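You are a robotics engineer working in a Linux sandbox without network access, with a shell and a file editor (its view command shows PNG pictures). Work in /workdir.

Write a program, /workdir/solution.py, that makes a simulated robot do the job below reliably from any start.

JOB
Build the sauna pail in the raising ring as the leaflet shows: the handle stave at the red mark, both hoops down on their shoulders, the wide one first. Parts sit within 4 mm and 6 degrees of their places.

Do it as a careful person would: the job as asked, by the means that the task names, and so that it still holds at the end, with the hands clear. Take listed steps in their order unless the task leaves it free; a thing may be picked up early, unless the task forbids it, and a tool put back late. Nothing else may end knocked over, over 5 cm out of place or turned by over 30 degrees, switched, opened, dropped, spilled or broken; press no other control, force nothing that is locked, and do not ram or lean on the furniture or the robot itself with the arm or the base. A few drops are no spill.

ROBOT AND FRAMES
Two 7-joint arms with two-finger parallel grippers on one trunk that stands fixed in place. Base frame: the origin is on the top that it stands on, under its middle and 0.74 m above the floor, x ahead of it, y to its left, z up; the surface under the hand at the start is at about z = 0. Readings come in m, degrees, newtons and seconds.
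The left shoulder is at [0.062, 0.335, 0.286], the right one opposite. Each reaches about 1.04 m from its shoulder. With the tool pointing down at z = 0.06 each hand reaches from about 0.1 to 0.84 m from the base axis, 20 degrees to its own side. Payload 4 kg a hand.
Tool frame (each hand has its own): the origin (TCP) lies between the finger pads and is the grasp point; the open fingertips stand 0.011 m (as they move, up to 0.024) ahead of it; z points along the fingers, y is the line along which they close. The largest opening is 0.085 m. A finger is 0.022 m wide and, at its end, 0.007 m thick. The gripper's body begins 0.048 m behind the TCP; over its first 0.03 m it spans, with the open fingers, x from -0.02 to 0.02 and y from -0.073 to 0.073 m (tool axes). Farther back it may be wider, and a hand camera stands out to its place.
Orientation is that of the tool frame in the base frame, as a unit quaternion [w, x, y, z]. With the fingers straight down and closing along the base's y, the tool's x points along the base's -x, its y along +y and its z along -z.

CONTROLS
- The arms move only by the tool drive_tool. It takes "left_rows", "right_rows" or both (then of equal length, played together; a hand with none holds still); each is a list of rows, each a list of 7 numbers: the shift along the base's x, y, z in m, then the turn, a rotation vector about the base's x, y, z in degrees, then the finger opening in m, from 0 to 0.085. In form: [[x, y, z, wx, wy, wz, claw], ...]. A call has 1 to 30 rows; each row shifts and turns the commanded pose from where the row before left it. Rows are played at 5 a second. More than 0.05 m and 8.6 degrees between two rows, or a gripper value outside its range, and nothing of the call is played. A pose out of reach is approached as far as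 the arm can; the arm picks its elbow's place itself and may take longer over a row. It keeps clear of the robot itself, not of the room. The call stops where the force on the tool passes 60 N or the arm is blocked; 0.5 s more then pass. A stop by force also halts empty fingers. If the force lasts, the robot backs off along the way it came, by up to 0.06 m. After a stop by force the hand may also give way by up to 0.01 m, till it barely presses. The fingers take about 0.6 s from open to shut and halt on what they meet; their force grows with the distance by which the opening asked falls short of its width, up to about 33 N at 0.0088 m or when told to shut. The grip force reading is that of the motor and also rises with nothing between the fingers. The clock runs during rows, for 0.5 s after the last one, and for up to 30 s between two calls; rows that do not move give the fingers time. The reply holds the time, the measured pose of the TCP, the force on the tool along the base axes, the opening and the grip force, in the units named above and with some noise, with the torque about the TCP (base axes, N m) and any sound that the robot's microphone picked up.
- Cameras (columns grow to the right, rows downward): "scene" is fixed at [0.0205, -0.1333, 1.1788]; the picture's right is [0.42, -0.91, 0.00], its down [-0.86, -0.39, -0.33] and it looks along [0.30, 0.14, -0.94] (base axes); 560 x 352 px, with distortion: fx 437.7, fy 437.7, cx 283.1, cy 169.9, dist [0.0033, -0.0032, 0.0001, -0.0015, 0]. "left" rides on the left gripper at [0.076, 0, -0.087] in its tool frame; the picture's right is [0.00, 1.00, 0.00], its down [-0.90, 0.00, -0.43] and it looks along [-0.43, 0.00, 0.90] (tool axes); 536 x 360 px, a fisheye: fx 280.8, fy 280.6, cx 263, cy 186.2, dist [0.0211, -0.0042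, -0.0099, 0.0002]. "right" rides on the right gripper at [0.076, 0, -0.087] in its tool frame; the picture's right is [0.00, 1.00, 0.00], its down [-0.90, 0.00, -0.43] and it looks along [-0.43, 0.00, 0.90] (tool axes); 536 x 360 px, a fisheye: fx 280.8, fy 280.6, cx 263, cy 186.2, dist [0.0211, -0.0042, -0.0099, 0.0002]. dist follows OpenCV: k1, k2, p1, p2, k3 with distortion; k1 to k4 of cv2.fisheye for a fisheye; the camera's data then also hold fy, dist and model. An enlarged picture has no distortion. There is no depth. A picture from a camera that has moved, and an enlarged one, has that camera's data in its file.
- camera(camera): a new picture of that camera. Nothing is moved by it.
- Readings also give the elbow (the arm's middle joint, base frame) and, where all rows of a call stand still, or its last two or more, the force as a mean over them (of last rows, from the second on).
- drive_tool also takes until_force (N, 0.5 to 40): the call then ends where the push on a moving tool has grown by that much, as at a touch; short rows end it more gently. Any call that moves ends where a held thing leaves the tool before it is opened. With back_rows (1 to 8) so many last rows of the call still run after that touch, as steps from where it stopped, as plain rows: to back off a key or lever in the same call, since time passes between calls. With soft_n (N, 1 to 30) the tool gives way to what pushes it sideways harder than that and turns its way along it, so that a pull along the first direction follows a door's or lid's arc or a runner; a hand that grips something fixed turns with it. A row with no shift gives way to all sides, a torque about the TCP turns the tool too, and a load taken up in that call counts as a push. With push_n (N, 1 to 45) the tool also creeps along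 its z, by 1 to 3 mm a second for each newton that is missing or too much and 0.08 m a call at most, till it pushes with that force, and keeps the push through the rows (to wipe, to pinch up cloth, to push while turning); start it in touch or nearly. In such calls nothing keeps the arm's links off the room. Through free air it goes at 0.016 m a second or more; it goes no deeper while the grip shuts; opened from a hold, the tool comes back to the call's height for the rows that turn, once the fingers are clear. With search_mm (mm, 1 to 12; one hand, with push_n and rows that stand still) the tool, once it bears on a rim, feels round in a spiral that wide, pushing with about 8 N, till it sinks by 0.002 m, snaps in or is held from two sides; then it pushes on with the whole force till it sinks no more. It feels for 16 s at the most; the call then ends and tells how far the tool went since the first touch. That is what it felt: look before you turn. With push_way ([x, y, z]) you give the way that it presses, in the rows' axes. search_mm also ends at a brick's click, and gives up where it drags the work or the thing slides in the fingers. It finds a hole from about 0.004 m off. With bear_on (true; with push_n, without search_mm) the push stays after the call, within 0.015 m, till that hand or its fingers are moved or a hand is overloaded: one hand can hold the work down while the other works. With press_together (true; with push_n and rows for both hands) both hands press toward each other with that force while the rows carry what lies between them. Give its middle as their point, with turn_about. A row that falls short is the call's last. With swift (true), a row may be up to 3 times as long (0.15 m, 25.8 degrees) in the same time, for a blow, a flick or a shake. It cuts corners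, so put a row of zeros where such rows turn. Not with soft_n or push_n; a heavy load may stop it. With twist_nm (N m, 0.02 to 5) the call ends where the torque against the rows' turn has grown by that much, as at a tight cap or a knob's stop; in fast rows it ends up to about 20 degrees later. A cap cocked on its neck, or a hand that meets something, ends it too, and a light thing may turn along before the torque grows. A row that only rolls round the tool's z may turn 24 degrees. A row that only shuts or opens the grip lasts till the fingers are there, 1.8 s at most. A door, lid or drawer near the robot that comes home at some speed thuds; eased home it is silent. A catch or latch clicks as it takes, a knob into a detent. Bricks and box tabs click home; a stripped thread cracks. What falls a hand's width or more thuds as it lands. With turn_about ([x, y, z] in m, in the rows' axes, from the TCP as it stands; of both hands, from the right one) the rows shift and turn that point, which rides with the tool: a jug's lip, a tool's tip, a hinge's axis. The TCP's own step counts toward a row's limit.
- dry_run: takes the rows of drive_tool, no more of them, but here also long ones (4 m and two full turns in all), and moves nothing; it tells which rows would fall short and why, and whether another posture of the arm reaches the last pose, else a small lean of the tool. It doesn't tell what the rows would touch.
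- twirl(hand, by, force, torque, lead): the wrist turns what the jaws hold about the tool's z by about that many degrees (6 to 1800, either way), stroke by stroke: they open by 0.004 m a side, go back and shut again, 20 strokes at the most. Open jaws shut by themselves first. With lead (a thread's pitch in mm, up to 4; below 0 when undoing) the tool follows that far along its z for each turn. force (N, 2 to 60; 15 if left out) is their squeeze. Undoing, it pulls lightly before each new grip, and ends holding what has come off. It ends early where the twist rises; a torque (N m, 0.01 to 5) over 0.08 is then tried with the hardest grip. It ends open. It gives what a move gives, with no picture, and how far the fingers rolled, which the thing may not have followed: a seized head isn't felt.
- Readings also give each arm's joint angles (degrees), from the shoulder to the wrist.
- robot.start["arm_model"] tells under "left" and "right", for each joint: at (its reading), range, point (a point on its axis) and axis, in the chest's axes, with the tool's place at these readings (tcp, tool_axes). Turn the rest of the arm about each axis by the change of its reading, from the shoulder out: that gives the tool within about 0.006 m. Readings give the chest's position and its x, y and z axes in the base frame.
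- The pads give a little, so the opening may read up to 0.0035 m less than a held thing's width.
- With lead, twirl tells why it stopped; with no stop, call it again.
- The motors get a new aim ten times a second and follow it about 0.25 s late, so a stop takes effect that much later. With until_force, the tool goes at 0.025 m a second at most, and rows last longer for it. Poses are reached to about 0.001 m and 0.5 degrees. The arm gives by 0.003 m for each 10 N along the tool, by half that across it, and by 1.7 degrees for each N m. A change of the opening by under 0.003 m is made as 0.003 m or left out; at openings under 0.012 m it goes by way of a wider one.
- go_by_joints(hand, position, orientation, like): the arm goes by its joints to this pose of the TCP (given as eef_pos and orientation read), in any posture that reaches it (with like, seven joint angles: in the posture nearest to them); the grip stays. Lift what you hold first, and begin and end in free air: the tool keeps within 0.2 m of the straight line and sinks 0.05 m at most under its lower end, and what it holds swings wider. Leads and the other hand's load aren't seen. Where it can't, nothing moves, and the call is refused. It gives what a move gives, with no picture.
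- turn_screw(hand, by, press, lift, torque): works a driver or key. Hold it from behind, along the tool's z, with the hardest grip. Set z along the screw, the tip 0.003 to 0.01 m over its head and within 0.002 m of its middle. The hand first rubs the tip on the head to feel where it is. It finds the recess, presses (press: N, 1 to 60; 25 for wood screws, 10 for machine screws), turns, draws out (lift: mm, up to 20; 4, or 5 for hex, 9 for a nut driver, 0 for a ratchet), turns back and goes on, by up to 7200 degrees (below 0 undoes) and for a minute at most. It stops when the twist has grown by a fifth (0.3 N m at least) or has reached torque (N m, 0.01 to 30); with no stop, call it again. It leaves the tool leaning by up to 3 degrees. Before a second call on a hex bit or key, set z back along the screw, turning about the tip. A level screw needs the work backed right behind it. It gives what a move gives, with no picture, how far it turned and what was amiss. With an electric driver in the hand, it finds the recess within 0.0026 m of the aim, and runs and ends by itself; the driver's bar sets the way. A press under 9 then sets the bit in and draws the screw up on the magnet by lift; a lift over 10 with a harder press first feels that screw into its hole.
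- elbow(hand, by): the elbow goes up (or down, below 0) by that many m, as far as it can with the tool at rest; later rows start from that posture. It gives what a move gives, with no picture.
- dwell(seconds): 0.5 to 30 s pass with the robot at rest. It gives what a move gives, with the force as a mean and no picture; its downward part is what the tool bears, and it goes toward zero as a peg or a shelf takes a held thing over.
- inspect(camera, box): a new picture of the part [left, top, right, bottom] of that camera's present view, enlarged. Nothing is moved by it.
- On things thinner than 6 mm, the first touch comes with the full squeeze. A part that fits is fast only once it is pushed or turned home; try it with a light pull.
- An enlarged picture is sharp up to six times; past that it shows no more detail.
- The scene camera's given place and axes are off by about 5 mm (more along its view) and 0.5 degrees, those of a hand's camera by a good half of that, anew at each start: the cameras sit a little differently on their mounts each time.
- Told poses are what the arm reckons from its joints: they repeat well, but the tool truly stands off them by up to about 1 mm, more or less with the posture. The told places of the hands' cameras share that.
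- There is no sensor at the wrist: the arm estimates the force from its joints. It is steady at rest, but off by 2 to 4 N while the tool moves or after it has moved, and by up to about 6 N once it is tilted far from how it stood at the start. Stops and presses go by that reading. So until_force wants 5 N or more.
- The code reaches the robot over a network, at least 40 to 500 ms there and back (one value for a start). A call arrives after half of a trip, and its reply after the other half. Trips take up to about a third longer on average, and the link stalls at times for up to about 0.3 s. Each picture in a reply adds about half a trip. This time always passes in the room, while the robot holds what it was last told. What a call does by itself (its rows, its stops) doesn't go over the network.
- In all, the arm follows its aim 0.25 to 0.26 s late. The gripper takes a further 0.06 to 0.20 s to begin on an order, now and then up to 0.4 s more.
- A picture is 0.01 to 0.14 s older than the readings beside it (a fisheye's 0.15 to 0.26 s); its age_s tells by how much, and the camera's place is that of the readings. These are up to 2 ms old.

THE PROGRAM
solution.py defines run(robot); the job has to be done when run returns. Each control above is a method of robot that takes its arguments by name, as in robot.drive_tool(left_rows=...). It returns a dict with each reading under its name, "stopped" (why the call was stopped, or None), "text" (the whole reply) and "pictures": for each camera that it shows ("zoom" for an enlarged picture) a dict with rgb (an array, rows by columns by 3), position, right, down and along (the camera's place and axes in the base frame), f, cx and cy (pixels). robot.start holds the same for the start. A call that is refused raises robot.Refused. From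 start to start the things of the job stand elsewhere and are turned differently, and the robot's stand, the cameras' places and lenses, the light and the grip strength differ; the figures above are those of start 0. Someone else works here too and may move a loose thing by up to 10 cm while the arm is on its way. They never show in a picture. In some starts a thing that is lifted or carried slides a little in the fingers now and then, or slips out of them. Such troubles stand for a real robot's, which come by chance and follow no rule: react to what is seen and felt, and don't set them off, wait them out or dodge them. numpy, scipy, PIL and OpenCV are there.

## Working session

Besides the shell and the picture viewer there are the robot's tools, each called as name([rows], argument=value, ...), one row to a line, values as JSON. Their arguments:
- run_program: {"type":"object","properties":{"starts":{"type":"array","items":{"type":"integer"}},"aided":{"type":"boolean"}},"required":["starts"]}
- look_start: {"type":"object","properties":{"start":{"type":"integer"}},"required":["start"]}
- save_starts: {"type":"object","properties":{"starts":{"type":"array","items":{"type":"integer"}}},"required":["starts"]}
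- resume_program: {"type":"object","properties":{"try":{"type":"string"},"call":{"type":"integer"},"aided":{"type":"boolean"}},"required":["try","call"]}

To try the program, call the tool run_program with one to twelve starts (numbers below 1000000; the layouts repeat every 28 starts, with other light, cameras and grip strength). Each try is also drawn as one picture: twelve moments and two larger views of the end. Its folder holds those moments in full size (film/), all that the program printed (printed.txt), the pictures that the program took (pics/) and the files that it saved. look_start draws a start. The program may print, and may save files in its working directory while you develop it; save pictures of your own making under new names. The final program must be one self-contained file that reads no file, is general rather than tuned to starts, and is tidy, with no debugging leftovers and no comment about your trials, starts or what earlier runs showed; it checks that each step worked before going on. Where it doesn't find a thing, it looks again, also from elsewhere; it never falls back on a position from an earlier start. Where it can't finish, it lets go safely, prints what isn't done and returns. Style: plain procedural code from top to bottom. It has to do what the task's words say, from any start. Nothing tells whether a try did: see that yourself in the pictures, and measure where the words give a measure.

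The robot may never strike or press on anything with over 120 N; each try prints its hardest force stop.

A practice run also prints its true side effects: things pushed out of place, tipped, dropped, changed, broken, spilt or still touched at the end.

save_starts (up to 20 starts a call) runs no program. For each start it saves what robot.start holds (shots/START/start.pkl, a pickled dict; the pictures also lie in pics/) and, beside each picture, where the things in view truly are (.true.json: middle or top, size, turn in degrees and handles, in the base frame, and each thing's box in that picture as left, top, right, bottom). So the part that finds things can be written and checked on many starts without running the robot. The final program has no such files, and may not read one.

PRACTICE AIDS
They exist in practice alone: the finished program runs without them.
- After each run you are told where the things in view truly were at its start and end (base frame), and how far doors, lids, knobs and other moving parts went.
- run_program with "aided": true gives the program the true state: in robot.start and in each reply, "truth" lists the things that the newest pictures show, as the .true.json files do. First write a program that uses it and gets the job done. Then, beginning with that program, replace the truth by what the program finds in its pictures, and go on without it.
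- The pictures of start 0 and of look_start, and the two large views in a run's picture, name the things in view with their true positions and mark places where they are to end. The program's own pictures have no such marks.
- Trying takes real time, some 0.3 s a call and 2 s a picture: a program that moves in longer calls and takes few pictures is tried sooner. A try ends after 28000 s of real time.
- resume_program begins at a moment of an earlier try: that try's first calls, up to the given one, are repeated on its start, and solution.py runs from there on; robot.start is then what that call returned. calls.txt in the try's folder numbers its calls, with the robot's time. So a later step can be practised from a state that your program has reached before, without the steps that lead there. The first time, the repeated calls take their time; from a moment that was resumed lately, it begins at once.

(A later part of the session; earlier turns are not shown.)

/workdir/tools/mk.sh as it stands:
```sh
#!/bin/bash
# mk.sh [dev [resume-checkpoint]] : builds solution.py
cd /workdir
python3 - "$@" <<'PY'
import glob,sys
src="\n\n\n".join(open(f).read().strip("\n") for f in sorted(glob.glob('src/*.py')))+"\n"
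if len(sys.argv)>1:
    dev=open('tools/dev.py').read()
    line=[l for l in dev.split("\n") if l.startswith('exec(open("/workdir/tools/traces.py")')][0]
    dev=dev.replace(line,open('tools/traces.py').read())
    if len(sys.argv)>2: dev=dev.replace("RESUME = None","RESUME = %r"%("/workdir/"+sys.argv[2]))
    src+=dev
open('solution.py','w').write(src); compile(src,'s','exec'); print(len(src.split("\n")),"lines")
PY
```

```bash
cd /workdir; cat src/75_seat.py src/80_hoops.py
```

```text
# ---------------------------------------------------------------- standing the staves in the ring

def next_slot():
    """The first empty place, counted anticlockwise from the red mark; None if the ring is full."""
    return min(set(range(STAVES)) - {stave.slot for stave in S.seated}, default=None)


def way_in(slot, outward=0.0):
    """A stave's poses over and outside of its place, beside its neighbours, between them, and home."""
    wide_berth = 0.03 if slot in (1, STAVES - 1) else 0.015
    steps = shift([wide_berth, 0.014, outward, outward], 0, GROOVE_FLOOR + np.array([0.14, 0.033, 0.03, 0]))
    return S.ring @ turn("z", slot * SECTOR) @ steps @ SEATED


def seated_stave(slot):
    return SimpleNamespace(shape=S.plain if slot else S.handle, pose=way_in(slot)[3], slot=slot)


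def plan_seat(hand, hold, start=None):
    """The postures in which this hand, with this hold, stands a stave in the next place, or None."""
    tools = way_in(next_slot()) @ hold
    along = np.array([tools[0] + share * (tools[1] - tools[0]) for share in (0, 0.3, 0.6)] + list(tools[1:]))
    gap = min(box_gap(moved_balls(along, hand_balls(0.011)), clutter()).min(),
              tool_gaps(tools[3:], np.array([PINCH_OPENING]), clutter())[0])
    if gap < 0.0:
        return None
    return choose(hand, tools[None], [200 * max(0, 0.004 - gap)], hand_balls(PINCH_OPENING), clutter(),
                  parked_arm(OTHER[hand]), 0.1, start)


def seating_holds(hand, shape):
    """The top holds with which this hand can stand a stave in the next place, and their costs."""
    holds, costs = top_holds(shape)
    plans = [plan_seat(hand, hold, S.parked[hand]) for hold in holds]
    costs = costs + [plan[2] if plan else np.inf for plan in plans]
    return holds[np.isfinite(costs)], costs[np.isfinite(costs)]


def plan_stave(stave, hands, least_gap):
    """How to take a stave: by its top if it stands and can go straight in, else across it."""
    plans = []
    if stave.pose[2, 2] > 0.8:
        for hand in hands:
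            holds, costs = seating_holds(hand, stave.shape)
            plans.append(plan_take(stave, hand, holds, np.full(len(holds), PINCH_OPENING), costs, least_gap))
    direct = any(plans)
    if not direct:
        for hand in hands:
            pinches = seating_holds(OTHER[hand], stave.shape)[0]
            holds, openings, costs = side_holds(stave, pinches)
            plans.append(plan_take(stave, hand, holds, openings, costs + 8 * (len(pinches) == 0), least_gap))
    plan = min(filter(None, plans), key=lambda plan: plan.cost, default=None)
    if plan:
        plan.direct = direct
    return plan


def plan_handover(giver, taker):
    """The taker's hold and both arms' postures for passing the stave over free table, or None."""
    stave = S.held[giver]
    given = inverse(stave.grip)
    holds, costs = seating_holds(taker, stave.shape)
    giving = moved_balls(given, hand_balls(S.width[giver] + 0.016))
    gaps = np.min([ball_gap(moved_balls(holds @ shift(z=-back), hand_balls(0.036)), giving) for back in (0, 0.03)], 0)
    costs = costs + 100 * np.maximum(0, 0.012 - gaps)
    for k in [k for k in np.argsort(costs) if gaps[k] > 0.003][:4]:
        spots = S.random.uniform([0.25, -0.35, 0.2], [0.48, 0.35, 0.3], (20000, 3))
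        places = pose(Rotation.random(len(spots), S.random).as_matrix(), spots)
        gives, takes = places @ given, places @ holds[k]
        aside = np.abs(spots[:, 1] - S.ring[1, 3])
        keep = ((gives[:, 2, 2] < -0.3) & (takes[:, 2, 2] < -0.3) & (aside > 0.17) & (aside < 0.4)
                & ((takes - gives)[:, 1, 2] * SIDE[giver] > 0.5))
        gives, takes = gives[keep][:300], takes[keep][:300]
        total = 3 * gives[:, 2, 3]
        for hand, tools in ((giver, gives), (taker, takes)):
            index, joints, strain = postures(hand, tools)
            least = np.full(len(tools), np.inf)
            np.minimum.at(least, index, strain + effort(S.joints[hand], joints))
            total = total + least
        for n in np.argsort(total)[:20]:
            give = choose(giver, (gives[n] @ shift(z=[-0.07, 0]))[None], [0], carried_balls(giver), obstacles(),
                          standing_arm(taker))
            if give:
                other = np.concatenate(whole_arm(giver, give[1][1:], hand_balls(S.width[giver])), 1)[0]
                receive = choose(taker, (takes[n] @ shift(z=[-0.08, 0]))[None], [0], hand_balls(0.036), obstacles(),
                                 other[other[:, 3] > 0.021])
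                if receive:
                    return holds[k], give[1][1], receive[1][0]
    return None


def hand_over(giver):
    """Passes the stave to the other hand, which takes it by its top; returns whether it could."""
    taker, stave = OTHER[giver], S.held[giver]
    for _ in range(3):
        park(taker)
        plan = plan_handover(giver, taker) if len(seating_holds(taker, stave.shape)[0]) else None
        if plan is None:
            return False
        hold, giving, taking = plan
        travel(giver, giving)
        set_fingers(taker, 0.036)
        grips = stave.grip @ TURNED_OVER
        pics = watch(giver, grips)[:-1] if S.width[giver] < 0.025 else []
        travel(taker, taking)
        pics += [snap(hand, held_points(giver).mean(0), 0.1) for hand in HANDS]
        distance, angle = check_grip(giver, pics, grips)
        if distance < 0.01 and angle < 10:
            break
    else:
        return False
    goal = S.tool[giver] @ stave.grip @ hold
    feel_to(taker, goal @ shift(z=-0.04))
    feel_to(taker, goal, 10)
    set_fingers(taker, 0.0)
    if not 0.004 < S.width[taker] < 0.016:
        let_go(taker, 0.036, 0.08)
        raise Setback(f"the {taker} hand did not get hold of the stave's top")
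    stave.grip, S.held[taker] = inverse(S.tool[taker]) @ S.tool[giver] @ stave.grip, stave
    let_go(giver, S.width[giver] + 0.02, 0.07)
    return True


def watch(hand, grips, slack=FREE):
    """Pictures of the held part: face on from the other hand, till one is clear, and from its own."""
    if S.width[hand] < EMPTY:
        raise Setback(f"a part has slipped out of the {hand} hand")
    points = held_points(hand)
    target, directions = points.mean(0), upward([[40], [52], [64]], np.arange(0.0, 360.0, 20.0))
    eyes, body = target + 0.3 * directions, moved_balls(S.tool[hand], hand_balls(S.width[hand]))
    sight = np.insert(np.linspace(target + 0.04 * directions, eyes, 12, axis=1), 3, 0.0, axis=2)
    costs = 3 * (1 - np.abs(directions @ S.tool[hand][:3, 1])) + 100 * np.maximum(0, 0.015 - ball_gap(sight, body))
    costs += [1.5 * behind(eye, 3 * points - 2 * eye, not_staves()).mean() for eye in eyes]
    pics = []
    for _ in range(3):
        pic = look(OTHER[hand], target, directions, 0.3, 0.13, costs)
        if pic is None:
            break
        pics.append(pic)
        if find_grip(hand, [pic], grips, slack)[1] > 0.45:
            break
        costs += near_to(directions, pic.eye[:3, 3] - target)
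    return pics + [snap(hand, target, 0.1)]


def present(hand):
    """Brings the pinched stave over the next place and measures there how it is held."""
    stave = S.held[hand]
    plan = plan_seat(hand, inverse(stave.grip))
    for _ in range(2):
        if plan:
            park(OTHER[hand])
            travel(hand, plan[1][0])
            grips = pinched_grips(stave)
            _, angle = check_grip(hand, watch(hand, grips, PINCHED), grips, PINCHED)
            plan = plan_seat(hand, inverse(stave.grip))
            if plan and angle < 20:
                return
    raise Setback("the stave cannot go in as it is held")


def seat(hand):
    """Stands the held stave in the next place of the ring and checks that it stands there."""
    stave, slot = S.held[hand], next_slot()
    S.begun = max(S.begun, slot + 1)
    for outward in (-0.0004, -0.002, 0.0012, -0.0034):
        present(hand)
        way = way_in(slot, outward)
        tools = way @ inverse(stave.grip)
        for goal in (tools[1], tools[2], shift(z=-0.002) @ tools[3]):
            if drive(hand, goal, 0.004, until_force=10):
                break
        if S.width[hand] < EMPTY:
            raise Setback("the stave slipped out on its way down")
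        if (S.tool[hand] @ stave.grip)[2, 3] < way[3, 2, 3] + 0.004:
            break
        for goal in tools[2::-1]:
            if goal[2, 3] > S.tool[hand][2, 3] - 0.004:
                feel_to(hand, goal, 25)
    else:
        raise Setback("the stave does not go down into the groove")
    let_go(hand, PINCH_OPENING)
    drive(hand, shift(z=0.05) @ S.tool[hand])
    S.seated.append(seated_stave(slot))
    if not stands(S.seated[-1], [snap(side, way[3, :3, 3], 0.12) for side in HANDS]):
        S.stock_taken = False


def round_about(stave):
    """Boxes of what may hide a stave in the groove."""
    others = [other for other in S.seated if other is not stave]
    return boxes_of(others) + [(S.ring, np.array([0.09, 0.09, RING_TOP]))]


def crown_share(stave, T, pics):
    return align(pics, stave.shape.crown, T, (0.003, 0.002, 0.0015), round_about(stave), CLOSE)[1]


def stands(stave, pics):
    """Whether the pictures show the stave upright in its place."""
    if crown_share(stave, stave.pose, pics) > 0.39:
        return True
    T, _ = fit(pics, stave.shape, [stave.pose], round_about(stave), tries=2)
    off = np.linalg.norm(difference(stave.pose, T) * [1, 1, 0.4, 0.03, 0.03, 0.02])
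    return off < 0.0045 and crown_share(stave, T, pics) > 0.39


def find_askew(stave, pics):
    """Seeks a stave that leans in its place in the groove; returns whether it is there."""
    sideways, outward = combinations(np.arange(-30, 31, 5), [-6, 0, 6, 12])
    corner = shift(0, -0.02 * np.sign(sideways), -HALF_LENGTH)
    guesses = stave.pose @ corner @ turn("x", sideways) @ turn("y", outward) @ inverse(corner)
    stave.pose, stave.share = fit(pics, stave.shape, guesses, round_about(stave))
    return min(stave.share, crown_share(stave, stave.pose, pics)) > 0.34


def pail_views(tilt, side=90):
    """Pictures of the pail from about this far round to the left and to the right."""
    pics, swerves = [], np.array([0, 20, -20, 40, -40])
    for hand in HANDS:
        park(OTHER[hand])
        directions = upward([[tilt], [tilt - 8]], side * SIDE[hand] + swerves)
        costs = np.abs(swerves) / 30 + [[0], [0.5]]
        pics.append(look(hand, placed(S.ring, [0, 0, 0.09]), directions, 0.33, 0.13, costs))
    if not all(pics):
        raise Setback("the cameras get no view of the pail")
    return pics


def check_pail():
    """Notes in which of the places begun a stave stands upright; returns the staves that lean."""
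    begun = doubtful = S.seated = [seated_stave(slot) for slot in range(S.begun)]
    pics = []
    for tilt, side in ((35, 115), (20, 90), (45, 70)):
        if doubtful:
            pics += pail_views(tilt, side)
            doubtful = [stave for stave in doubtful if not stands(stave, pics[-2:])]
    leaning = [stave for stave in doubtful if find_askew(stave, pics)]
    S.seated = [stave for stave in begun if all(stave is not one for one in doubtful)]
    return leaning


def in_pail(stave):
    return np.linalg.norm(stave.pose[:2, 3] - S.ring[:2, 3]) < 0.045


def in_the_way(slot):
    """The loose staves that lie in the pail or where the next stave has to come down."""
    way = way_in(slot)
    balls = moved_balls(np.linspace(way[1:], way[0], 6).reshape(-1, 4, 4), S.plain.balls)
    return [stave for stave in S.loose if in_pail(stave) or box_gap(balls, boxes_of([stave])).min() < 0.004]


def next_stave():
    """Picks the stave to take next, with a plan: what is in the way first, then from the ring out.

    If none of them can be taken, a neighbour has to make room, or the pail's wall has to be opened.
    While the handle does not show, staves that touch each other are moved apart."""
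    wanted = [stave for stave in S.loose if (stave.shape is S.handle) == (next_slot() == 0)]
    wanted = in_the_way(next_slot()) or sorted(wanted, key=lambda stave: (
        min(apart(stave.pose, S.ring)[0], 0.2) - 0.03 * (stave.pose[2, 2] > 0.9)))
    wanted = wanted or [stave for stave in S.random.permutation(S.loose) if len(neighbours(stave, 0.005)) > 1]
    if not wanted:
        raise Setback("no stave for the next place is to be seen")
    near = neighbours(wanted[0], 0.08)
    if S.seated and any(map(in_pail, wanted)):
        near = [stave for stave in near if apart(stave.pose, S.ring)[0] < 0.12] + S.seated[::-1]
    for staves, least_gap in ((wanted, 0.003), (wanted, 0.001), (near, 0.001)):
        for stave in staves:
            plan = None if covered(stave) else plan_stave(stave, HANDS, least_gap)
            if plan:
                return stave, plan
    return min(near, key=covered), None


def add_stave():
    """Stands one more stave in the ring, or else moves one to where it is better taken."""
    stave, plan = next_stave()
    hand, shape = plan.hand if plan else HANDS[int(stave.pose[1, 3] < 0)], stave.shape
    S.seated = [other for other in S.seated if other is not stave]
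    pics = study(hand, stave)
    if stave.shape is not shape or (covered(stave) and S.stalls < PATIENCE / 2):
        S.stock_taken = S.stalls < 3
        return
    plan = plan_stave(stave, [hand], 0.0005) or plan_stave(stave, [OTHER[hand]], 0.0005)
    if plan is None:
        plan = plan_drag(stave, [hand, OTHER[hand]])
        if plan is None:
            raise Setback("a stave can be neither taken nor slid out")
        drag(plan)
        S.stock_taken = False
        return
    hand = plan.hand
    take(stave, plan, pics)
    fits = (stave.shape is S.handle) == (next_slot() == 0) and not in_the_way(next_slot())
    if fits and plan.direct:
        seat(hand)
    elif fits and hand_over(hand):
        seat(OTHER[hand])
    else:
        put_down(hand)
        S.stock_taken = False


# ---------------------------------------------------------------- putting the hoops on

def wall_holds(hoop):
    """Holds that pinch a hoop's wall from its upper side, and their costs."""
    radius, _, half_height = hoop.shape.corners.max(0)
    angle, roll, flip = combinations(np.arange(0, 360, 15), [0, 20, -20, 45, -45], [90, -90])
    bare = 0.007 + 0.007 * np.sin(np.radians(np.abs(roll)))
    holds = (turn("z", angle) @ shift(radius - 0.0013, 0, bare - half_height) @ turn("x", 180 + roll)
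             @ turn("z", flip) @ shift(z=-finger_reach(0.002)))
    down = (hoop.pose @ holds)[:, 2, 2]
    return holds[down < -0.3], (2.5 * (1 + down) + np.abs(roll) / 10)[down < -0.3]


def take_hoop(hoop):
    """Measures a hoop from close by and lifts it by its wall; returns the hand that holds it."""
    hand = HANDS[int(hoop.pose[1, 3] < 0)]
    park(OTHER[hand])
    hiders = not_staves() + boxes_of(S.loose)
    pics = close_views(hand, placed(hoop.pose, hoop.shape.balls[:, :3]), hoop.pose[:3, 2], hiders)
    hoop.pose, share = fit(pics, hoop.shape, [hoop.pose], hiders)
    if share < 0.3:
        raise Setback("a hoop is not where it was seen")
    holds, costs = wall_holds(hoop)
    for hand in (hand, OTHER[hand]):
        plan = plan_take(hoop, hand, holds, np.full(len(holds), PINCH_OPENING), costs, 0.002)
        if plan:
            take(hoop, plan, pics)
            check_grip(hand, watch(hand, hoop.grip[None]), hoop.grip[None])
            return hand
    raise Setback("a hoop cannot be taken as it lies")


def way_over(hoop, angles):
    """Tool poses (n, 6, 4, 4) that put the hoop on, with the hand at these angles from the red mark.

    The hoop passes well outside of the handle, comes down tilted, hooks its far side behind the
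    staves, and then sinks its near side till the fingers stand just over the staves' tops."""
    radius, _, half_height = hoop.shape.corners.max(0)
    tips = placed(inverse(hoop.grip), [(x, 0, finger_reach(0.002)) for x in (-0.011, 0.011)])
    bare = tips[:, 2].min() + half_height
    if bare < 0.002:
        raise Setback("the fingers cover too much of the hoop to put it on")
    pinched_at = np.degrees(np.arctan2(tips[:, 1].mean(), tips[:, 0].mean()))
    hold = shift(-radius, 0, half_height) @ turn("z", -pinched_at) @ inverse(hoop.grip)
    near_side = shift(radius + np.array([-0.002, -0.002, -0.002, -0.003, 0.0012, 0.0012]), 0,
                      PAIL_TOP + np.array([0.15, 0.045, 0.025, 0.005, 0.002, 0.0005 - bare]))
    berth = shift([0.013, 0.013, 0, 0, 0, 0])
    return S.ring @ berth @ turn("z", angles)[:, None] @ near_side @ turn("y", [-6, -6, -6, -6, -6, -3]) @ hold


def bring_over(hand):
    """Brings the held hoop over the pail, measures there how it is held, and returns its way down."""
    hoop, angles = S.held[hand], np.arange(0.0, 360.0, 15.0)
    handle = boxes_of([stave for stave in S.seated if stave.slot == 0])
    for _ in range(3):
        tools = way_over(hoop, angles)
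        gaps = tool_gaps(tools[:, -1], np.full(len(tools), PINCH_OPENING), handle + S.leaflet)
        park(OTHER[hand])
        best = choose(hand, tools, 100 * np.maximum(0, 0.04 - gaps), hand_balls(PINCH_OPENING), clutter(),
                      standing_arm(OTHER[hand]), 0.1)
        if best is None:
            break
        travel(hand, best[1][0])
        check_grip(hand, watch(hand, hoop.grip[None]), hoop.grip[None])
        tools = way_over(hoop, angles[best[:1],])[0]
        if apart(S.tool[hand], tools[0])[1] < 10:
            return tools
    raise Setback("the hoop cannot go on as it is held")


def slip_over(hand):
    """Lowers the held hoop over the handle and the staves' tops, and lets it slide down them."""
    for _ in range(3):
        tools = bring_over(hand)
        for goal in tools:
            if drive(hand, goal, 0.005, until_force=7):
                break
        if S.width[hand] < EMPTY or S.tool[hand][2, 3] < tools[-1, 2, 3] + 0.003:
            let_go(hand, 0.016)
            rise(hand)
            return
        feel_to(hand, shift(z=tools[0, 2, 3] - S.tool[hand][2, 3]) @ S.tool[hand])
    raise Setback("the hoop does not go over the staves")


def rim(hoop, poses, side):
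    """Points along the hoop's lower (-1) or upper (1) rim."""
    radius, _, half_height = hoop.shape.corners.max(0)
    return placed(poses, circle(radius, side * half_height, 36))


def find_on_pail(hoop, shoulder):
    """How the hoop hangs on the pail, where it shows as a copper-red band on the pale staves; or None."""
    radius, _, half_height = hoop.shape.corners.max(0)
    lift, tilt, side = combinations(np.arange(-0.0015, 0.09, 0.0015), [0, 1, 2, 4, 7, 10, 13, 16, 20],
                                    np.arange(0, 360, 20))
    poses = S.ring @ turn("z", side) @ shift(z=shoulder + half_height + lift) @ turn("y", tilt)
    heights = rim(hoop, poses, -1)[..., 2]
    poses = poses[(heights.min(1) > shoulder - 0.002) & (heights.max(1) < PAIL_TOP + 0.006)]
    scores = 0.0
    for pic in pail_views(55):
        red = np.log((pic.rgb[..., 0] + 0.02) / (pic.rgb[..., 1] + 0.02))
        red = np.clip((red - np.median(red)) / 0.3, 0, 1)
        points = placed(poses, circle(radius, 0, 36))
        front = (unit(points - poses[:, None, :3, 3]) * unit(pic.eye[:3, 3] - points)).sum(-1) > 0.25
        shown = front & in_view(pic, points)
        for z, weight in ((-half_height - 0.002, -1), (0.002 - half_height, 1),
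                          (half_height - 0.001, 1), (half_height + 0.004, -1)):
            colours = sample(red, project(pic, placed(poses, circle(radius, z, 36))))
            scores = scores + weight * (colours * shown).sum(1) / (4 * shown.sum(1) + 4)
    return poses[scores.argmax()] if scores.max() > 0.4 else None


def press_hoop(hoop):
    """Presses the highest side of a hoop that has stuck on the staves down with shut fingers."""
    top = rim(hoop, hoop.pose, 1)
    point, tilt = (k.astype(int) for k in combinations(np.argsort(-top[:, 2])[:7], [12, 20, 30]))
    outward = np.degrees(np.arctan2(*(top[point] - S.ring[:3, 3]).T[1::-1]))
    touch = (shift(*top[point].T) @ turn("z", outward) @ turn("y", tilt) @ turn("x", 180)
             @ shift(0.0095, 0, -finger_reach(0)))
    sequences = shift(z=[0.15, 0.01]) @ touch[:, None]
    gaps = box_gap(moved_balls(sequences[:, 1], hand_balls(0)[hand_balls(0)[:, 3] > 0.01]), clutter(hoop))
    costs = tilt / 20 + 300 * (top[:, 2].max() - top[point, 2]) + 1000 * np.maximum(0, 0.004 - gaps)
    plans = [(choose(hand, sequences, costs, hand_balls(0), clutter(), parked_arm(OTHER[hand]), 0.1), hand)
             for hand in HANDS]
    best, hand = min(plans, key=lambda plan: plan[0][2] if plan[0] else np.inf)
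    if best is None:
        raise Setback("no hand gets to the hoop to press it down")
    park(OTHER[hand])
    travel(hand, best[1][0])
    set_fingers(hand, 0.0)
    feel_to(hand, sequences[best[0], 1])
    down = unit([np.cos(np.radians(outward[best[0]])), np.sin(np.radians(outward[best[0]])), -20])
    drive(hand, shift(*0.03 * down) @ S.tool[hand], 0.003, until_force=12)
    feel_to(hand, sequences[best[0], 0], 25)


def add_hoop():
    """Puts the next hoop on, and helps it down if it hangs on the staves' tops or sticks below them."""
    hoop, shoulder = S.hoops[S.hoops_on], GROOVE_FLOOR + SHOULDERS[S.hoops_on]
    hanging = find_on_pail(hoop, shoulder) if S.stalls or hoop.pose is None else None
    if hanging is None:
        if hoop.pose is None:
            raise Setback("the next hoop is neither on the table nor on the pail")
        if S.hoops_on == 0:
            check_pail()
        if next_slot() is not None:
            raise Setback("a stave does not stand in its place")
        slip_over(take_hoop(hoop))
        hanging = find_on_pail(hoop, shoulder)
    for _ in range(4):
        if hanging is None:
            raise Setback("the hoop has not stayed on the pail")
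        hoop.pose, highest = hanging, rim(hoop, hanging, -1)[:, 2].max()
        if highest < shoulder + 0.003:
            S.hoops_on += 1
            return
        if highest > PAIL_TOP - 0.004:
            slip_over(take_hoop(hoop))
        else:
            press_hoop(hoop)
        hanging = find_on_pail(hoop, shoulder)
    raise Setback("a hoop does not go down onto its shoulder")
```

```bash
cd /workdir; cmp tools/traces.py tools/traces_plain.py && echo plain; cat tools/dev.py | head -60; tools/mk.sh dev; rm -rf tmp/src_017; cp -r src tmp/src_017; cat tools/f.sh; cat tools/ev.sh; df -h /workdir | tail -1
```

```text
plain


# ================================================================ development wrapper
import pickle, os, traceback, copy
D = SimpleNamespace(calls=[], n=0, depth=0, out=None, truth={}, offline=False, start=None)
RESUME = None
np.set_printoptions(precision=4, suppress=True, linewidth=200)

def log(*a):
    line = "[%4d %6.1f] " % (D.n, getattr(S, "reply", {}).get("clock", 0)) + "  " * D.depth + " ".join(str(x) for x in a)
    D.out.write(line + "\n"); D.out.flush()

def slim(reply):
    r = dict(reply)
    if r.get("pictures"):
        r["pictures"] = {k: {a: b for a, b in v.items() if a != "rgb"} for k, v in r["pictures"].items()}
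    return r

class Spy:
    def __init__(self, robot, start):
        self.robot, self.start, self.Refused = robot, start, robot.Refused
    def __getattr__(self, name):
        def call(**kw):
            if S.reply["clock"] > CLOCK: log("CLOCK CAP"); raise Enough()
            try:
                reply = getattr(self.robot, name)(**kw)
            except self.Refused as e:
                D.n += 1; D.calls.append((name, kw, str(e))); log("REFUSED", name, e); raise
            D.n += 1
            D.calls.append((name, kw, slim(reply)))
            if reply.get("truth"): D.truth = reply["truth"]
            if name == "drive_tool":
                for h in HANDS:
                    if h + "_rows" in kw:
                        s = np.array(kw[h + "_rows"])
                        log("drive", h[0], (s[:, :3].sum(0) * 1000).round(1), s[:, 3:6].sum(0).round(1), "claw", s[-1, 6], {k: v for k, v in kw.items() if "rows" not in k or k == "back_rows"} or "",
                            "F", reply[h + "_contact_force"], "w", reply[h + "_grip_width"], reply["stopped"] or "")
            elif reply.get("stopped"): log(name, "STOPPED", reply["stopped"])
            text = reply.get("text", "")
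            for word in ("thud", "click", "crack", "sound", "heard"):
                if word in text: log("SOUND", [l for l in text.split("\n") if word in l]); break
            return reply
        return call

def true_off(T, shape):
    if not D.truth: return ""
    c = placed(T, [0, 0, 0.036 if shape is S.handle else 0])
    t = min(D.truth, key=lambda t: np.linalg.norm(t["centre"] - c))
    return "truth %s %s tilt %s (mine %.0f)" % (t["name"], ((t["centre"] - c) * 1000).round(0), t.get("tilt"), np.degrees(np.arccos(T[2, 2])))

def brief(x):
    if isinstance(x, SimpleNamespace):
        if hasattr(x, "rgb"): return "pic"
        if hasattr(x, "shape") and getattr(x, "pose", None) is not None:
            return "<%s %s z%.2f>" % ("handle" if x.shape is S.handle else "stave" if x.shape is S.plain else "part", x.pose[:3, 3].round(3), x.pose[2, 2])
        if hasattr(x, "hold"): return "<plan %s open %.3f cost %.1f %s>" % (x.hand, x.opening, x.cost, "direct" if getattr(x, "direct", 0) else "")
        return "ns"
    if isinstance(x, (list, tuple)): return "[" + ",".join(brief(y) for y in x[:4]) + "]"
    if isinstance(x, np.ndarray): return "array" if x.size > 7 else str(x)
    if isinstance(x, (float, np.floating)): return "%.4f" % x
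2315 lines
f () 
{ 
    awk -v a=$2 -v b=$3 '/^\[/{n=substr($0,2,4)+0} n>=a&&n<=b' runs/$1/log.txt | grep -v "snap ->" | cut -c1-${4:-165}
}
#!/bin/bash
# ev.sh run from to : high level events
awk -v a=${2:-0} -v b=${3:-99999} '/^\[/{n=substr($0,2,4)+0} n>=a&&n<=b' /workdir/runs/$1/log.txt | grep -E "^\[" | grep -E "take <|SETBACK|put_down|drag|plan_handover|left the tool|SOUND|\] seat |press_hoop|study ->" | grep -v "SETBACK.*left the tool" | sed -E 's/\[pic,pic\]//; s/stopped.*left the tool.*/LEFT TOOL/; s/ +/ /g' | cut -c1-${4:-130}
/dev/vda        252G  9.0G   73G  11% /
```

run_program(starts=[140,141,142,143,144,145,146,147,148,149,150,151])

```text
start 140: the program ran to its end; ended at 1620 s after 534 calls; force stops 0; side effects: none; picture: runs/017_start140/film.png
truly, at the start (base frame, m): handle stave middle [0.21, 0.355, 0.005], turned 124.0 degrees; pail stave middle [0.335, 0.296, 0.066], turned 90.0 degrees; pail stave middle [0.335, 0.25, 0.066], turned 90.0 degrees; pail stave middle [0.335, 0.204, 0.066], turned 90.0 degrees; pail stave middle [0.453, 0.126, 0.007], turned 80.0 degrees; pail stave middle [0.42, 0.076, 0.007], turned -11.0 degrees; pail stave middle [0.43, -0.219, 0.007], turned 34.0 degrees; pail stave middle [0.335, -0.301, 0.066], turned -90.0 degrees; pail stave middle [0.423, -0.349, 0.007], turned -12.0 degrees; pail stave middle [0.427, -0.383, 0.019], turned -143.0 degrees; pail stave middle [0.38, -0.502, 0.007], turned -66.0 degrees; wide hoop middle [0.516, 0.27, 0.011], turned 8.0 degrees; narrow hoop middle [0.563, -0.423, 0.007], turned 91.0 degrees; leaflet middle [0.649, -0.06, 0.133], turned -90.0 degrees
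truly, at the end (base frame, m): handle stave middle [0.386, -0.06, 0.106], turned 0.0 degrees; pail stave middle [0.348, 0.001, 0.07], turned 65.0 degrees; pail stave middle [0.311, 0.007, 0.07], turned 98.0 degrees; pail stave middle [0.256, -0.041, 0.07], turned 163.0 degrees; pail stave middle [0.376, -0.097, 0.07], turned -33.0 degrees; pail stave middle [0.377, -0.024, 0.07], turned 33.0 degrees; pail stave middle [0.256, -0.079, 0.07], turned -164.0 degrees; pail stave middle [0.276, -0.009, 0.07], turned 131.0 degrees; pail stave middle [0.348, -0.121, 0.07], turned -65.0 degrees; pail stave middle [0.276, -0.111, 0.07], turned -131.0 degrees; pail stave middle [0.311, -0.126, 0.07], turned -98.0 degrees; wide hoop middle [0.32, -0.06, 0.053], turned 18.0 degrees; narrow hoop middle [0.32, -0.06, 0.103], turned 137.0 degrees
Setback: a stave is not where it was seen
The pail is built.
seated 11 hoops 2 setbacks 0 clock 1619.8 calls 534

start 141: the program ran to its end; ended at 1583 s after 535 calls; force stops 0; side effects: none; picture: runs/017_start141/film.png
truly, at the start (base frame, m): handle stave middle [0.318, 0.658, 0.005], turned 15.0 degrees; pail stave middle [0.235, 0.546, 0.066], turned 90.0 degrees; pail stave middle [0.235, 0.5, 0.066], turned 90.0 degrees; pail stave middle [0.235, 0.454, 0.066], turned 90.0 degrees; pail stave middle [0.192, 0.406, 0.028], turned 177.0 degrees; pail stave middle [0.375, 0.218, 0.006], turned 96.0 degrees; pail stave middle [0.245, 0.054, 0.007], turned -23.0 degrees; pail stave middle [0.323, 0.036, 0.007], turned 175.0 degrees; pail stave middle [0.324, -0.046, 0.007], turned -163.0 degrees; pail stave middle [0.235, -0.143, 0.066], turned -90.0 degrees; pail stave middle [0.235, -0.189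, 0.066], turned -90.0 degrees; wide hoop middle [0.388, 0.508, 0.011], turned 93.0 degrees; narrow hoop middle [0.441, -0.144, 0.007], turned 162.0 degrees; leaflet middle [0.525, 0.194, 0.133], turned -86.0 degrees
truly, at the end (base frame, m): handle stave middle [0.286, 0.19, 0.106], turned 0.0 degrees; pail stave middle [0.211, 0.256, 0.07], turned 98.0 degrees; pail stave middle [0.249, 0.251, 0.07], turned 66.0 degrees; pail stave middle [0.176, 0.241, 0.07], turned 131.0 degrees; pail stave middle [0.248, 0.128, 0.07], turned -66.0 degrees; pail stave middle [0.277, 0.226, 0.07], turned 33.0 degrees; pail stave middle [0.211, 0.124, 0.07], turned -98.0 degrees; pail stave middle [0.176, 0.139, 0.07], turned -131.0 degrees; pail stave middle [0.277, 0.153, 0.07], turned -33.0 degrees; pail stave middle [0.155, 0.172, 0.07], turned -163.0 degrees; pail stave middle [0.156, 0.209, 0.07], turned 163.0 degrees; wide hoop middle [0.22, 0.189, 0.053], turned -128.0 degrees; narrow hoop middle [0.22, 0.189, 0.103], turned -131.0 degrees
The pail is built.
seated 11 hoops 2 setbacks 0 clock 1583.4 calls 535

start 142: the program ran to its end; ended at 1745 s after 586 calls; force stops 0; side effects: none; picture: runs/017_start142/film.png
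truly, at the start (base frame, m): handle stave middle [0.37, 0.655, 0.005], turned 59.0 degrees; pail stave middle [0.38, 0.552, 0.027], turned 0.0 degrees; pail stave middle [0.335, 0.45, 0.066], turned 90.0 degrees; pail stave middle [0.25, 0.412, 0.007], turned 17.0 degrees; pail stave middle [0.272, 0.325, 0.007], turned 123.0 degrees; pail stave middle [0.335, 0.312, 0.066], turned 90.0 degrees; pail stave middle [0.266, -0.004, 0.007], turned 142.0 degrees; pail stave middle [0.171, 0.008, 0.006], turned -110.0 degrees; pail stave middle [0.263, -0.065, 0.013], turned -91.0 degrees; pail stave middle [0.241, -0.266, 0.007], turned 72.0 degrees; pail stave middle [0.141, -0.198, 0.007], turned 0.0 degrees; wide hoop middle [0.525, 0.475, 0.011], turned 101.0 degrees; narrow hoop middle [0.515, -0.229, 0.007], turned -165.0 degrees; leaflet middle [0.602, 0.128, 0.133], turned -88.0 degrees
truly, at the end (base frame, m): handle stave middle [0.386, 0.141, 0.106], turned 0.0 degrees; pail stave middle [0.255, 0.122, 0.07], turned -164.0 degrees; pail stave middle [0.348, 0.201, 0.07], turned 65.0 degrees; pail stave middle [0.347, 0.079, 0.07], turned -66.0 degrees; pail stave middle [0.311, 0.206, 0.07], turned 98.0 degrees; pail stave middle [0.377, 0.176, 0.07], turned 33.0 degrees; pail stave middle [0.31, 0.074, 0.07], turned -98.0 degrees; pail stave middle [0.277, 0.191, 0.07], turned 131.0 degrees; pail stave middle [0.255, 0.159, 0.07], turned 163.0 degrees; pail stave middle [0.275, 0.09, 0.07], turned -131.0 degrees; pail stave middle [0.376, 0.103, 0.07], turned -33.0 degrees; wide hoop middle [0.32, 0.14, 0.053], turned 15.0 degrees; narrow hoop middle [0.32, 0.139, 0.103], turned -144.0 degrees
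Setback: no free way for the left arm
The pail is built.
seated 11 hoops 2 setbacks 0 clock 1744.7 calls 586

start 143: the program ran to its end; ended at 1886 s after 586 calls; force stops 0; side effects: none; picture: runs/017_start143/film.png
truly, at the start (base frame, m): handle stave middle [0.471, 0.385, 0.007], turned 171.0 degrees; pail stave middle [0.412, 0.258, 0.006], turned 89.0 degrees; pail stave middle [0.266, 0.229, 0.007], turned -34.0 degrees; pail stave middle [0.335, 0.204, 0.066], turned 90.0 degrees; pail stave middle [0.451, 0.132, 0.007], turned -75.0 degrees; pail stave middle [0.318, 0.072, 0.007], turned 132.0 degrees; pail stave middle [0.232, -0.235, 0.007], turned -177.0 degrees; pail stave middle [0.335, -0.301, 0.066], turned -90.0 degrees; pail stave middle [0.335, -0.347, 0.066], turned -90.0 degrees; pail stave middle [0.335, -0.393, 0.066], turned -90.0 degrees; pail stave middle [0.151, -0.343, 0.007], turned 42.0 degrees; wide hoop middle [0.549, 0.255, 0.011], turned -174.0 degrees; narrow hoop middle [0.498, -0.383, 0.007], turned 166.0 degrees; leaflet middle [0.649, -0.06, 0.133], turned -90.0 degrees
truly, at the end (base frame, m): handle stave middle [0.386, -0.06, 0.106], turned 0.0 degrees; pail stave middle [0.276, -0.11, 0.07], turned -131.0 degrees; pail stave middle [0.348, -0.121, 0.07], turned -65.0 degrees; pail stave middle [0.31, 0.006, 0.07], turned 98.0 degrees; pail stave middle [0.31, -0.126, 0.07], turned -98.0 degrees; pail stave middle [0.377, -0.024, 0.07], turned 33.0 degrees; pail stave middle [0.256, -0.079, 0.07], turned -163.0 degrees; pail stave middle [0.276, -0.01, 0.07], turned 131.0 degrees; pail stave middle [0.348, 0.001, 0.07], turned 65.0 degrees; pail stave middle [0.256, -0.041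, 0.07], turned 163.0 degrees; pail stave middle [0.376, -0.096, 0.07], turned -33.0 degrees; wide hoop middle [0.32, -0.061, 0.053], turned 119.0 degrees; narrow hoop middle [0.32, -0.061, 0.103], turned -161.0 degrees
Setback: a stave is not where it was seen
Setback: the right hand did not lift its part
The pail is built.
seated 11 hoops 2 setbacks 0 clock 1886.0 calls 586

start 144: the program ran to its end; ended at 1444 s after 524 calls; force stops 0; side effects: none; picture: runs/017_start144/film.png
truly, at the start (base frame, m): handle stave middle [0.316, 0.587, 0.005], turned 40.0 degrees; pail stave middle [0.272, 0.483, 0.007], turned 58.0 degrees; pail stave middle [0.352, 0.425, 0.042], turned 0.0 degrees; pail stave middle [0.251, 0.378, 0.007], turned 78.0 degrees; pail stave middle [0.335, 0.358, 0.066], turned 90.0 degrees; pail stave middle [0.301, 0.281, 0.017], turned -103.0 degrees; pail stave middle [0.225, -0.02, 0.007], turned 179.0 degrees; pail stave middle [0.335, -0.101, 0.066], turned -90.0 degrees; pail stave middle [0.335, -0.147, 0.066], turned -90.0 degrees; pail stave middle [0.128, -0.179, 0.007], turned 77.0 degrees; pail stave middle [0.342, -0.313, 0.007], turned -81.0 degrees; wide hoop middle [0.481, 0.44, 0.011], turned -90.0 degrees; narrow hoop middle [0.53, -0.24, 0.007], turned -114.0 degrees; leaflet middle [0.602, 0.126, 0.133], turned -82.0 degrees
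truly, at the end (base frame, m): handle stave middle [0.386, 0.141, 0.106], turned 0.0 degrees; pail stave middle [0.376, 0.104, 0.07], turned -33.0 degrees; pail stave middle [0.255, 0.121, 0.07], turned -163.0 degrees; pail stave middle [0.31, 0.074, 0.07], turned -98.0 degrees; pail stave middle [0.276, 0.191, 0.07], turned 129.0 degrees; pail stave middle [0.376, 0.177, 0.07], turned 34.0 degrees; pail stave middle [0.256, 0.16, 0.07], turned 162.0 degrees; pail stave middle [0.311, 0.207, 0.07], turned 98.0 degrees; pail stave middle [0.348, 0.201, 0.07], turned 66.0 degrees; pail stave middle [0.347, 0.079, 0.07], turned -65.0 degrees; pail stave middle [0.276, 0.09, 0.07], turned -131.0 degrees; wide hoop middle [0.32, 0.141, 0.053], turned 178.0 degrees; narrow hoop middle [0.32, 0.14, 0.103], turned -62.0 degrees
The pail is built.
seated 11 hoops 2 setbacks 0 clock 1444.1 calls 524

start 145: the program ran to its end; ended at 1835 s after 583 calls; force stops 0; side effects: none; picture: runs/017_start145/film.png
truly, at the start (base frame, m): handle stave middle [0.299, 0.393, 0.005], turned -156.0 degrees; pail stave middle [0.085, 0.176, 0.006], turned 4.0 degrees; pail stave middle [0.356, 0.144, 0.006], turned -79.0 degrees; pail stave middle [0.223, 0.168, 0.023], turned -179.0 degrees; pail stave middle [0.191, 0.081, 0.007], turned 66.0 degrees; pail stave middle [0.246, -0.006, 0.034], turned 98.0 degrees; pail stave middle [0.408, -0.233, 0.007], turned 107.0 degrees; pail stave middle [0.263, -0.296, 0.032], turned -147.0 degrees; pail stave middle [0.285, -0.397, 0.066], turned -90.0 degrees; pail stave middle [0.228, -0.434, 0.007], turned -136.0 degrees; pail stave middle [0.378, -0.555, 0.007], turned 49.0 degrees; wide hoop middle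 [0.451, 0.22, 0.011], turned -113.0 degrees; narrow hoop middle [0.438, -0.418, 0.007], turned -96.0 degrees; leaflet middle [0.599, -0.11, 0.133], turned -90.0 degrees
truly, at the end (base frame, m): handle stave middle [0.336, -0.111, 0.106], turned 0.0 degrees; pail stave middle [0.206, -0.091, 0.07], turned 163.0 degrees; pail stave middle [0.206, -0.129, 0.07], turned -164.0 degrees; pail stave middle [0.226, -0.16, 0.07], turned -131.0 degrees; pail stave middle [0.26, -0.176, 0.07], turned -99.0 degrees; pail stave middle [0.327, -0.075, 0.07], turned 32.0 degrees; pail stave middle [0.26, -0.044, 0.07], turned 98.0 degrees; pail stave middle [0.226, -0.059, 0.07], turned 131.0 degrees; pail stave middle [0.298, -0.049, 0.07], turned 66.0 degrees; pail stave middle [0.326, -0.146, 0.07], turned -33.0 degrees; pail stave middle [0.298, -0.171, 0.07], turned -65.0 degrees; wide hoop middle [0.27, -0.111, 0.053], turned -94.0 degrees; narrow hoop middle [0.271, -0.11, 0.103], turned -49.0 degrees
The pail is built.
seated 11 hoops 2 setbacks 0 clock 1835.0 calls 583

start 146: the program ran to its end; ended at 1717 s after 511 calls; force stops 0; side effects: none; picture: runs/017_start146/film.png
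truly, at the start (base frame, m): handle stave middle [0.428, 0.215, 0.005], turned 54.0 degrees; pail stave middle [0.123, 0.176, 0.007], turned -149.0 degrees; pail stave middle [0.335, 0.15, 0.066], turned 90.0 degrees; pail stave middle [0.335, 0.104, 0.066], turned 90.0 degrees; pail stave middle [0.294, 0.03, 0.029], turned -2.0 degrees; pail stave middle [0.469, 0.046, 0.007], turned 65.0 degrees; pail stave middle [0.335, -0.313, 0.007], turned 144.0 degrees; pail stave middle [0.255, -0.347, 0.015], turned -141.0 degrees; pail stave middle [0.335, -0.447, 0.066], turned -90.0 degrees; pail stave middle [0.256, -0.524, 0.007], turned 34.0 degrees; pail stave middle [0.177, -0.566, 0.006], turned -38.0 degrees; wide hoop middle [0.535, 0.154, 0.011], turned -94.0 degrees; narrow hoop middle [0.517, -0.492, 0.007], turned -6.0 degrees; leaflet middle [0.639, -0.165, 0.133], turned -89.0 degrees
truly, at the end (base frame, m): handle stave middle [0.386, -0.16, 0.106], turned 0.0 degrees; pail stave middle [0.376, -0.196, 0.07], turned -33.0 degrees; pail stave middle [0.31, -0.094, 0.07], turned 98.0 degrees; pail stave middle [0.348, -0.098, 0.07], turned 66.0 degrees; pail stave middle [0.276, -0.109, 0.07], turned 131.0 degrees; pail stave middle [0.31, -0.227, 0.07], turned -98.0 degrees; pail stave middle [0.255, -0.179, 0.07], turned -164.0 degrees; pail stave middle [0.255, -0.141, 0.07], turned 163.0 degrees; pail stave middle [0.377, -0.124, 0.07], turned 33.0 degrees; pail stave middle [0.348, -0.221, 0.07], turned -65.0 degrees; pail stave middle [0.275, -0.21, 0.07], turned -131.0 degrees; wide hoop middle [0.319, -0.159, 0.053], turned -151.0 degrees; narrow hoop middle [0.32, -0.16, 0.103], turned -33.0 degrees
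The pail is built.
seated 11 hoops 2 setbacks 0 clock 1717.2 calls 511

start 147: the program ran to its end; ended at 1698 s after 555 calls; force stops 0; side effects: none; picture: runs/017_start147/film.png
truly, at the start (base frame, m): handle stave middle [0.322, 0.412, 0.005], turned 120.0 degrees; pail stave middle [0.311, 0.354, 0.032], turned 179.0 degrees; pail stave middle [0.262, 0.273, 0.007], turned 111.0 degrees; pail stave middle [0.335, 0.204, 0.066], turned 90.0 degrees; pail stave middle [0.272, 0.164, 0.007], turned -143.0 degrees; pail stave middle [0.469, 0.01, 0.007], turned -136.0 degrees; pail stave middle [0.421, -0.218, 0.007], turned -140.0 degrees; pail stave middle [0.335, -0.301, 0.066], turned -90.0 degrees; pail stave middle [0.335, -0.347, 0.066], turned -90.0 degrees; pail stave middle [0.264, -0.383, 0.007], turned -62.0 degrees; pail stave middle [0.239, -0.516, 0.007], turned 148.0 degrees; wide hoop middle [0.549, 0.313, 0.011], turned 127.0 degrees; narrow hoop middle [0.517, -0.393, 0.007], turned -75.0 degrees; leaflet middle [0.642, -0.057, 0.133], turned -91.0 degrees
truly, at the end (base frame, m): handle stave middle [0.386, -0.06, 0.106], turned 0.0 degrees; pail stave middle [0.276, -0.111, 0.07], turned -131.0 degrees; pail stave middle [0.347, -0.121, 0.07], turned -66.0 degrees; pail stave middle [0.277, -0.009, 0.07], turned 131.0 degrees; pail stave middle [0.31, -0.126, 0.07], turned -98.0 degrees; pail stave middle [0.377, -0.024, 0.07], turned 33.0 degrees; pail stave middle [0.256, -0.041, 0.07], turned 164.0 degrees; pail stave middle [0.311, 0.006, 0.07], turned 98.0 degrees; pail stave middle [0.348, 0.001, 0.07], turned 64.0 degrees; pail stave middle [0.376, -0.096, 0.07], turned -33.0 degrees; pail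 stave middle [0.256, -0.079, 0.07], turned -163.0 degrees; wide hoop middle [0.319, -0.059, 0.053], turned 150.0 degrees; narrow hoop middle [0.319, -0.06, 0.103], turned 7.0 degrees
Setback: the right hand did not lift its part
The pail is built.
seated 11 hoops 2 setbacks 0 clock 1697.6 calls 555

start 148: the program ran to its end; ended at 1697 s after 550 calls; force stops 0; side effects: none; picture: runs/017_start148/film.png
truly, at the start (base frame, m): handle stave middle [0.214, 0.379, 0.005], turned 75.0 degrees; pail stave middle [0.285, 0.346, 0.066], turned 90.0 degrees; pail stave middle [0.285, 0.3, 0.066], turned 90.0 degrees; pail stave middle [0.191, 0.245, 0.007], turned 88.0 degrees; pail stave middle [0.285, 0.208, 0.066], turned 90.0 degrees; pail stave middle [0.202, 0.185, 0.007], turned -165.0 degrees; pail stave middle [0.192, -0.147, 0.006], turned -52.0 degrees; pail stave middle [0.191, -0.262, 0.007], turned 157.0 degrees; pail stave middle [0.203, -0.269, 0.017], turned -67.0 degrees; pail stave middle [0.187, -0.382, 0.007], turned -14.0 degrees; pail stave middle [0.428, -0.464, 0.007], turned 172.0 degrees; wide hoop middle [0.448, 0.328, 0.011], turned -89.0 degrees; narrow hoop middle [0.404, -0.259, 0.007], turned -96.0 degrees; leaflet middle [0.599, -0.01, 0.133], turned -90.0 degrees
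truly, at the end (base frame, m): handle stave middle [0.336, -0.01, 0.106], turned 0.0 degrees; pail stave middle [0.227, 0.042, 0.07], turned 130.0 degrees; pail stave middle [0.261, 0.057, 0.07], turned 98.0 degrees; pail stave middle [0.326, -0.047, 0.07], turned -33.0 degrees; pail stave middle [0.298, 0.051, 0.07], turned 66.0 degrees; pail stave middle [0.226, -0.061, 0.07], turned -131.0 degrees; pail stave middle [0.327, 0.027, 0.07], turned 33.0 degrees; pail stave middle [0.297, -0.071, 0.07], turned -65.0 degrees; pail stave middle [0.206, 0.01, 0.07], turned 163.0 degrees; pail stave middle [0.206, -0.028, 0.07], turned -164.0 degrees; pail stave middle [0.26, -0.076, 0.07], turned -98.0 degrees; wide hoop middle [0.27, -0.01, 0.053], turned -57.0 degrees; narrow hoop middle [0.27, -0.01, 0.103], turned 25.0 degrees
The pail is built.
seated 11 hoops 2 setbacks 0 clock 1697.2 calls 550

start 149: the program ran to its end; ended at 1523 s after 510 calls; force stops 0; side effects: none; picture: runs/017_start149/film.png
truly, at the start (base frame, m): handle stave middle [0.214, 0.315, 0.005], turned 112.0 degrees; pail stave middle [0.335, 0.296, 0.066], turned 90.0 degrees; pail stave middle [0.411, 0.327, 0.006], turned -107.0 degrees; pail stave middle [0.335, 0.204, 0.066], turned 90.0 degrees; pail stave middle [0.389, 0.182, 0.058], turned 143.0 degrees; pail stave middle [0.312, 0.069, 0.006], turned -3.0 degrees; pail stave middle [0.158, -0.133, 0.007], turned -93.0 degrees; pail stave middle [0.255, -0.281, 0.007], turned 62.0 degrees; pail stave middle [0.335, -0.347, 0.066], turned -90.0 degrees; pail stave middle [0.239, -0.367, 0.007], turned 17.0 degrees; pail stave middle [0.223, -0.506, 0.007], turned -132.0 degrees; wide hoop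 middle [0.536, 0.3, 0.011], turned 17.0 degrees; narrow hoop middle [0.496, -0.355, 0.007], turned -92.0 degrees; leaflet middle [0.566, -0.044, 0.133], turned -87.0 degrees
truly, at the end (base frame, m): handle stave middle [0.386, -0.06, 0.106], turned 0.0 degrees; pail stave middle [0.312, 0.007, 0.07], turned 98.0 degrees; pail stave middle [0.31, -0.126, 0.07], turned -98.0 degrees; pail stave middle [0.277, -0.01, 0.07], turned 131.0 degrees; pail stave middle [0.256, -0.041, 0.07], turned 163.0 degrees; pail stave middle [0.377, -0.024, 0.07], turned 32.0 degrees; pail stave middle [0.255, -0.079, 0.07], turned -163.0 degrees; pail stave middle [0.347, -0.121, 0.07], turned -65.0 degrees; pail stave middle [0.349, 0.001, 0.07], turned 65.0 degrees; pail stave middle [0.276, -0.11, 0.069], turned -130.0 degrees; pail stave middle [0.376, -0.097, 0.07], turned -33.0 degrees; wide hoop middle [0.319, -0.059, 0.053], turned -65.0 degrees; narrow hoop middle [0.32, -0.06, 0.103], turned -14.0 degrees
The pail is built.
seated 11 hoops 2 setbacks 0 clock 1522.8 calls 510

start 150: the program ran to its end; ended at 1766 s after 586 calls; force stops 0; side effects: none; picture: runs/017_start150/film.png
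truly, at the start (base frame, m): handle stave middle [0.177, 0.381, 0.005], turned 40.0 degrees; pail stave middle [0.335, 0.396, 0.066], turned 90.0 degrees; pail stave middle [0.335, 0.35, 0.066], turned 90.0 degrees; pail stave middle [0.254, 0.254, 0.02], turned 172.0 degrees; pail stave middle [0.287, 0.184, 0.023], turned 130.0 degrees; pail stave middle [0.205, 0.189, 0.006], turned -60.0 degrees; pail stave middle [0.455, -0.114, 0.007], turned 93.0 degrees; pail stave middle [0.266, -0.226, 0.007], turned 83.0 degrees; pail stave middle [0.335, -0.247, 0.066], turned -90.0 degrees; pail stave middle [0.335, -0.293, 0.066], turned -90.0 degrees; pail stave middle [0.224, -0.334, 0.007], turned -126.0 degrees; wide hoop middle [0.51, 0.363, 0.011], turned -105.0 degrees; narrow hoop middle [0.495, -0.343, 0.007], turned -34.0 degrees; leaflet middle [0.638, 0.032, 0.133], turned -88.0 degrees
truly, at the end (base frame, m): handle stave middle [0.386, 0.041, 0.106], turned 0.0 degrees; pail stave middle [0.255, 0.059, 0.07], turned 163.0 degrees; pail stave middle [0.256, 0.021, 0.07], turned -164.0 degrees; pail stave middle [0.311, 0.107, 0.07], turned 98.0 degrees; pail stave middle [0.277, 0.092, 0.07], turned 131.0 degrees; pail stave middle [0.276, -0.011, 0.07], turned -130.0 degrees; pail stave middle [0.348, -0.021, 0.07], turned -65.0 degrees; pail stave middle [0.377, 0.005, 0.07], turned -33.0 degrees; pail stave middle [0.348, 0.101, 0.07], turned 65.0 degrees; pail stave middle [0.377, 0.077, 0.07], turned 33.0 degrees; pail stave middle [0.311, -0.026, 0.07], turned -98.0 degrees; wide hoop middle [0.32, 0.04, 0.053], turned -157.0 degrees; narrow hoop middle [0.32, 0.04, 0.103], turned 55.0 degrees
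Setback: the left hand did not lift its part
The pail is built.
seated 11 hoops 2 setbacks 0 clock 1766.3 calls 586

start 151: the program ran to its end; ended at 1546 s after 516 calls; force stops 0; side effects: none; picture: runs/017_start151/film.png
truly, at the start (base frame, m): handle stave middle [0.282, 0.37, 0.005], turned 21.0 degrees; pail stave middle [0.335, 0.296, 0.066], turned 90.0 degrees; pail stave middle [0.335, 0.25, 0.066], turned 90.0 degrees; pail stave middle [0.228, 0.157, 0.006], turned 35.0 degrees; pail stave middle [0.43, 0.134, 0.007], turned -25.0 degrees; pail stave middle [0.419, 0.072, 0.007], turned 162.0 degrees; pail stave middle [0.447, -0.174, 0.007], turned 13.0 degrees; pail stave middle [0.335, -0.301, 0.066], turned -90.0 degrees; pail stave middle [0.335, -0.347, 0.066], turned -90.0 degrees; pail stave middle [0.167, -0.317, 0.007], turned -113.0 degrees; pail stave middle [0.335, -0.439, 0.066], turned -90.0 degrees; wide hoop middle [0.477, 0.314, 0.011], turned -168.0 degrees; narrow hoop middle [0.538, -0.427, 0.007], turned -106.0 degrees; leaflet middle [0.623, -0.058, 0.133], turned -92.0 degrees
truly, at the end (base frame, m): handle stave middle [0.386, -0.06, 0.106], turned 0.0 degrees; pail stave middle [0.31, 0.007, 0.07], turned 98.0 degrees; pail stave middle [0.347, 0.001, 0.07], turned 66.0 degrees; pail stave middle [0.309, -0.126, 0.07], turned -98.0 degrees; pail stave middle [0.347, -0.122, 0.07], turned -66.0 degrees; pail stave middle [0.376, -0.023, 0.07], turned 33.0 degrees; pail stave middle [0.275, -0.11, 0.07], turned -131.0 degrees; pail stave middle [0.255, -0.041, 0.07], turned 164.0 degrees; pail stave middle [0.276, -0.009, 0.07], turned 131.0 degrees; pail stave middle [0.377,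 -0.096, 0.07], turned -33.0 degrees; pail stave middle [0.255, -0.078, 0.07], turned -163.0 degrees; wide hoop middle [0.32, -0.06, 0.053], turned -145.0 degrees; narrow hoop middle [0.32, -0.061, 0.103], turned -2.0 degrees
Setback: the right hand did not lift its part
The pail is built.
seated 11 hoops 2 setbacks 0 clock 1546.5 calls 516
```

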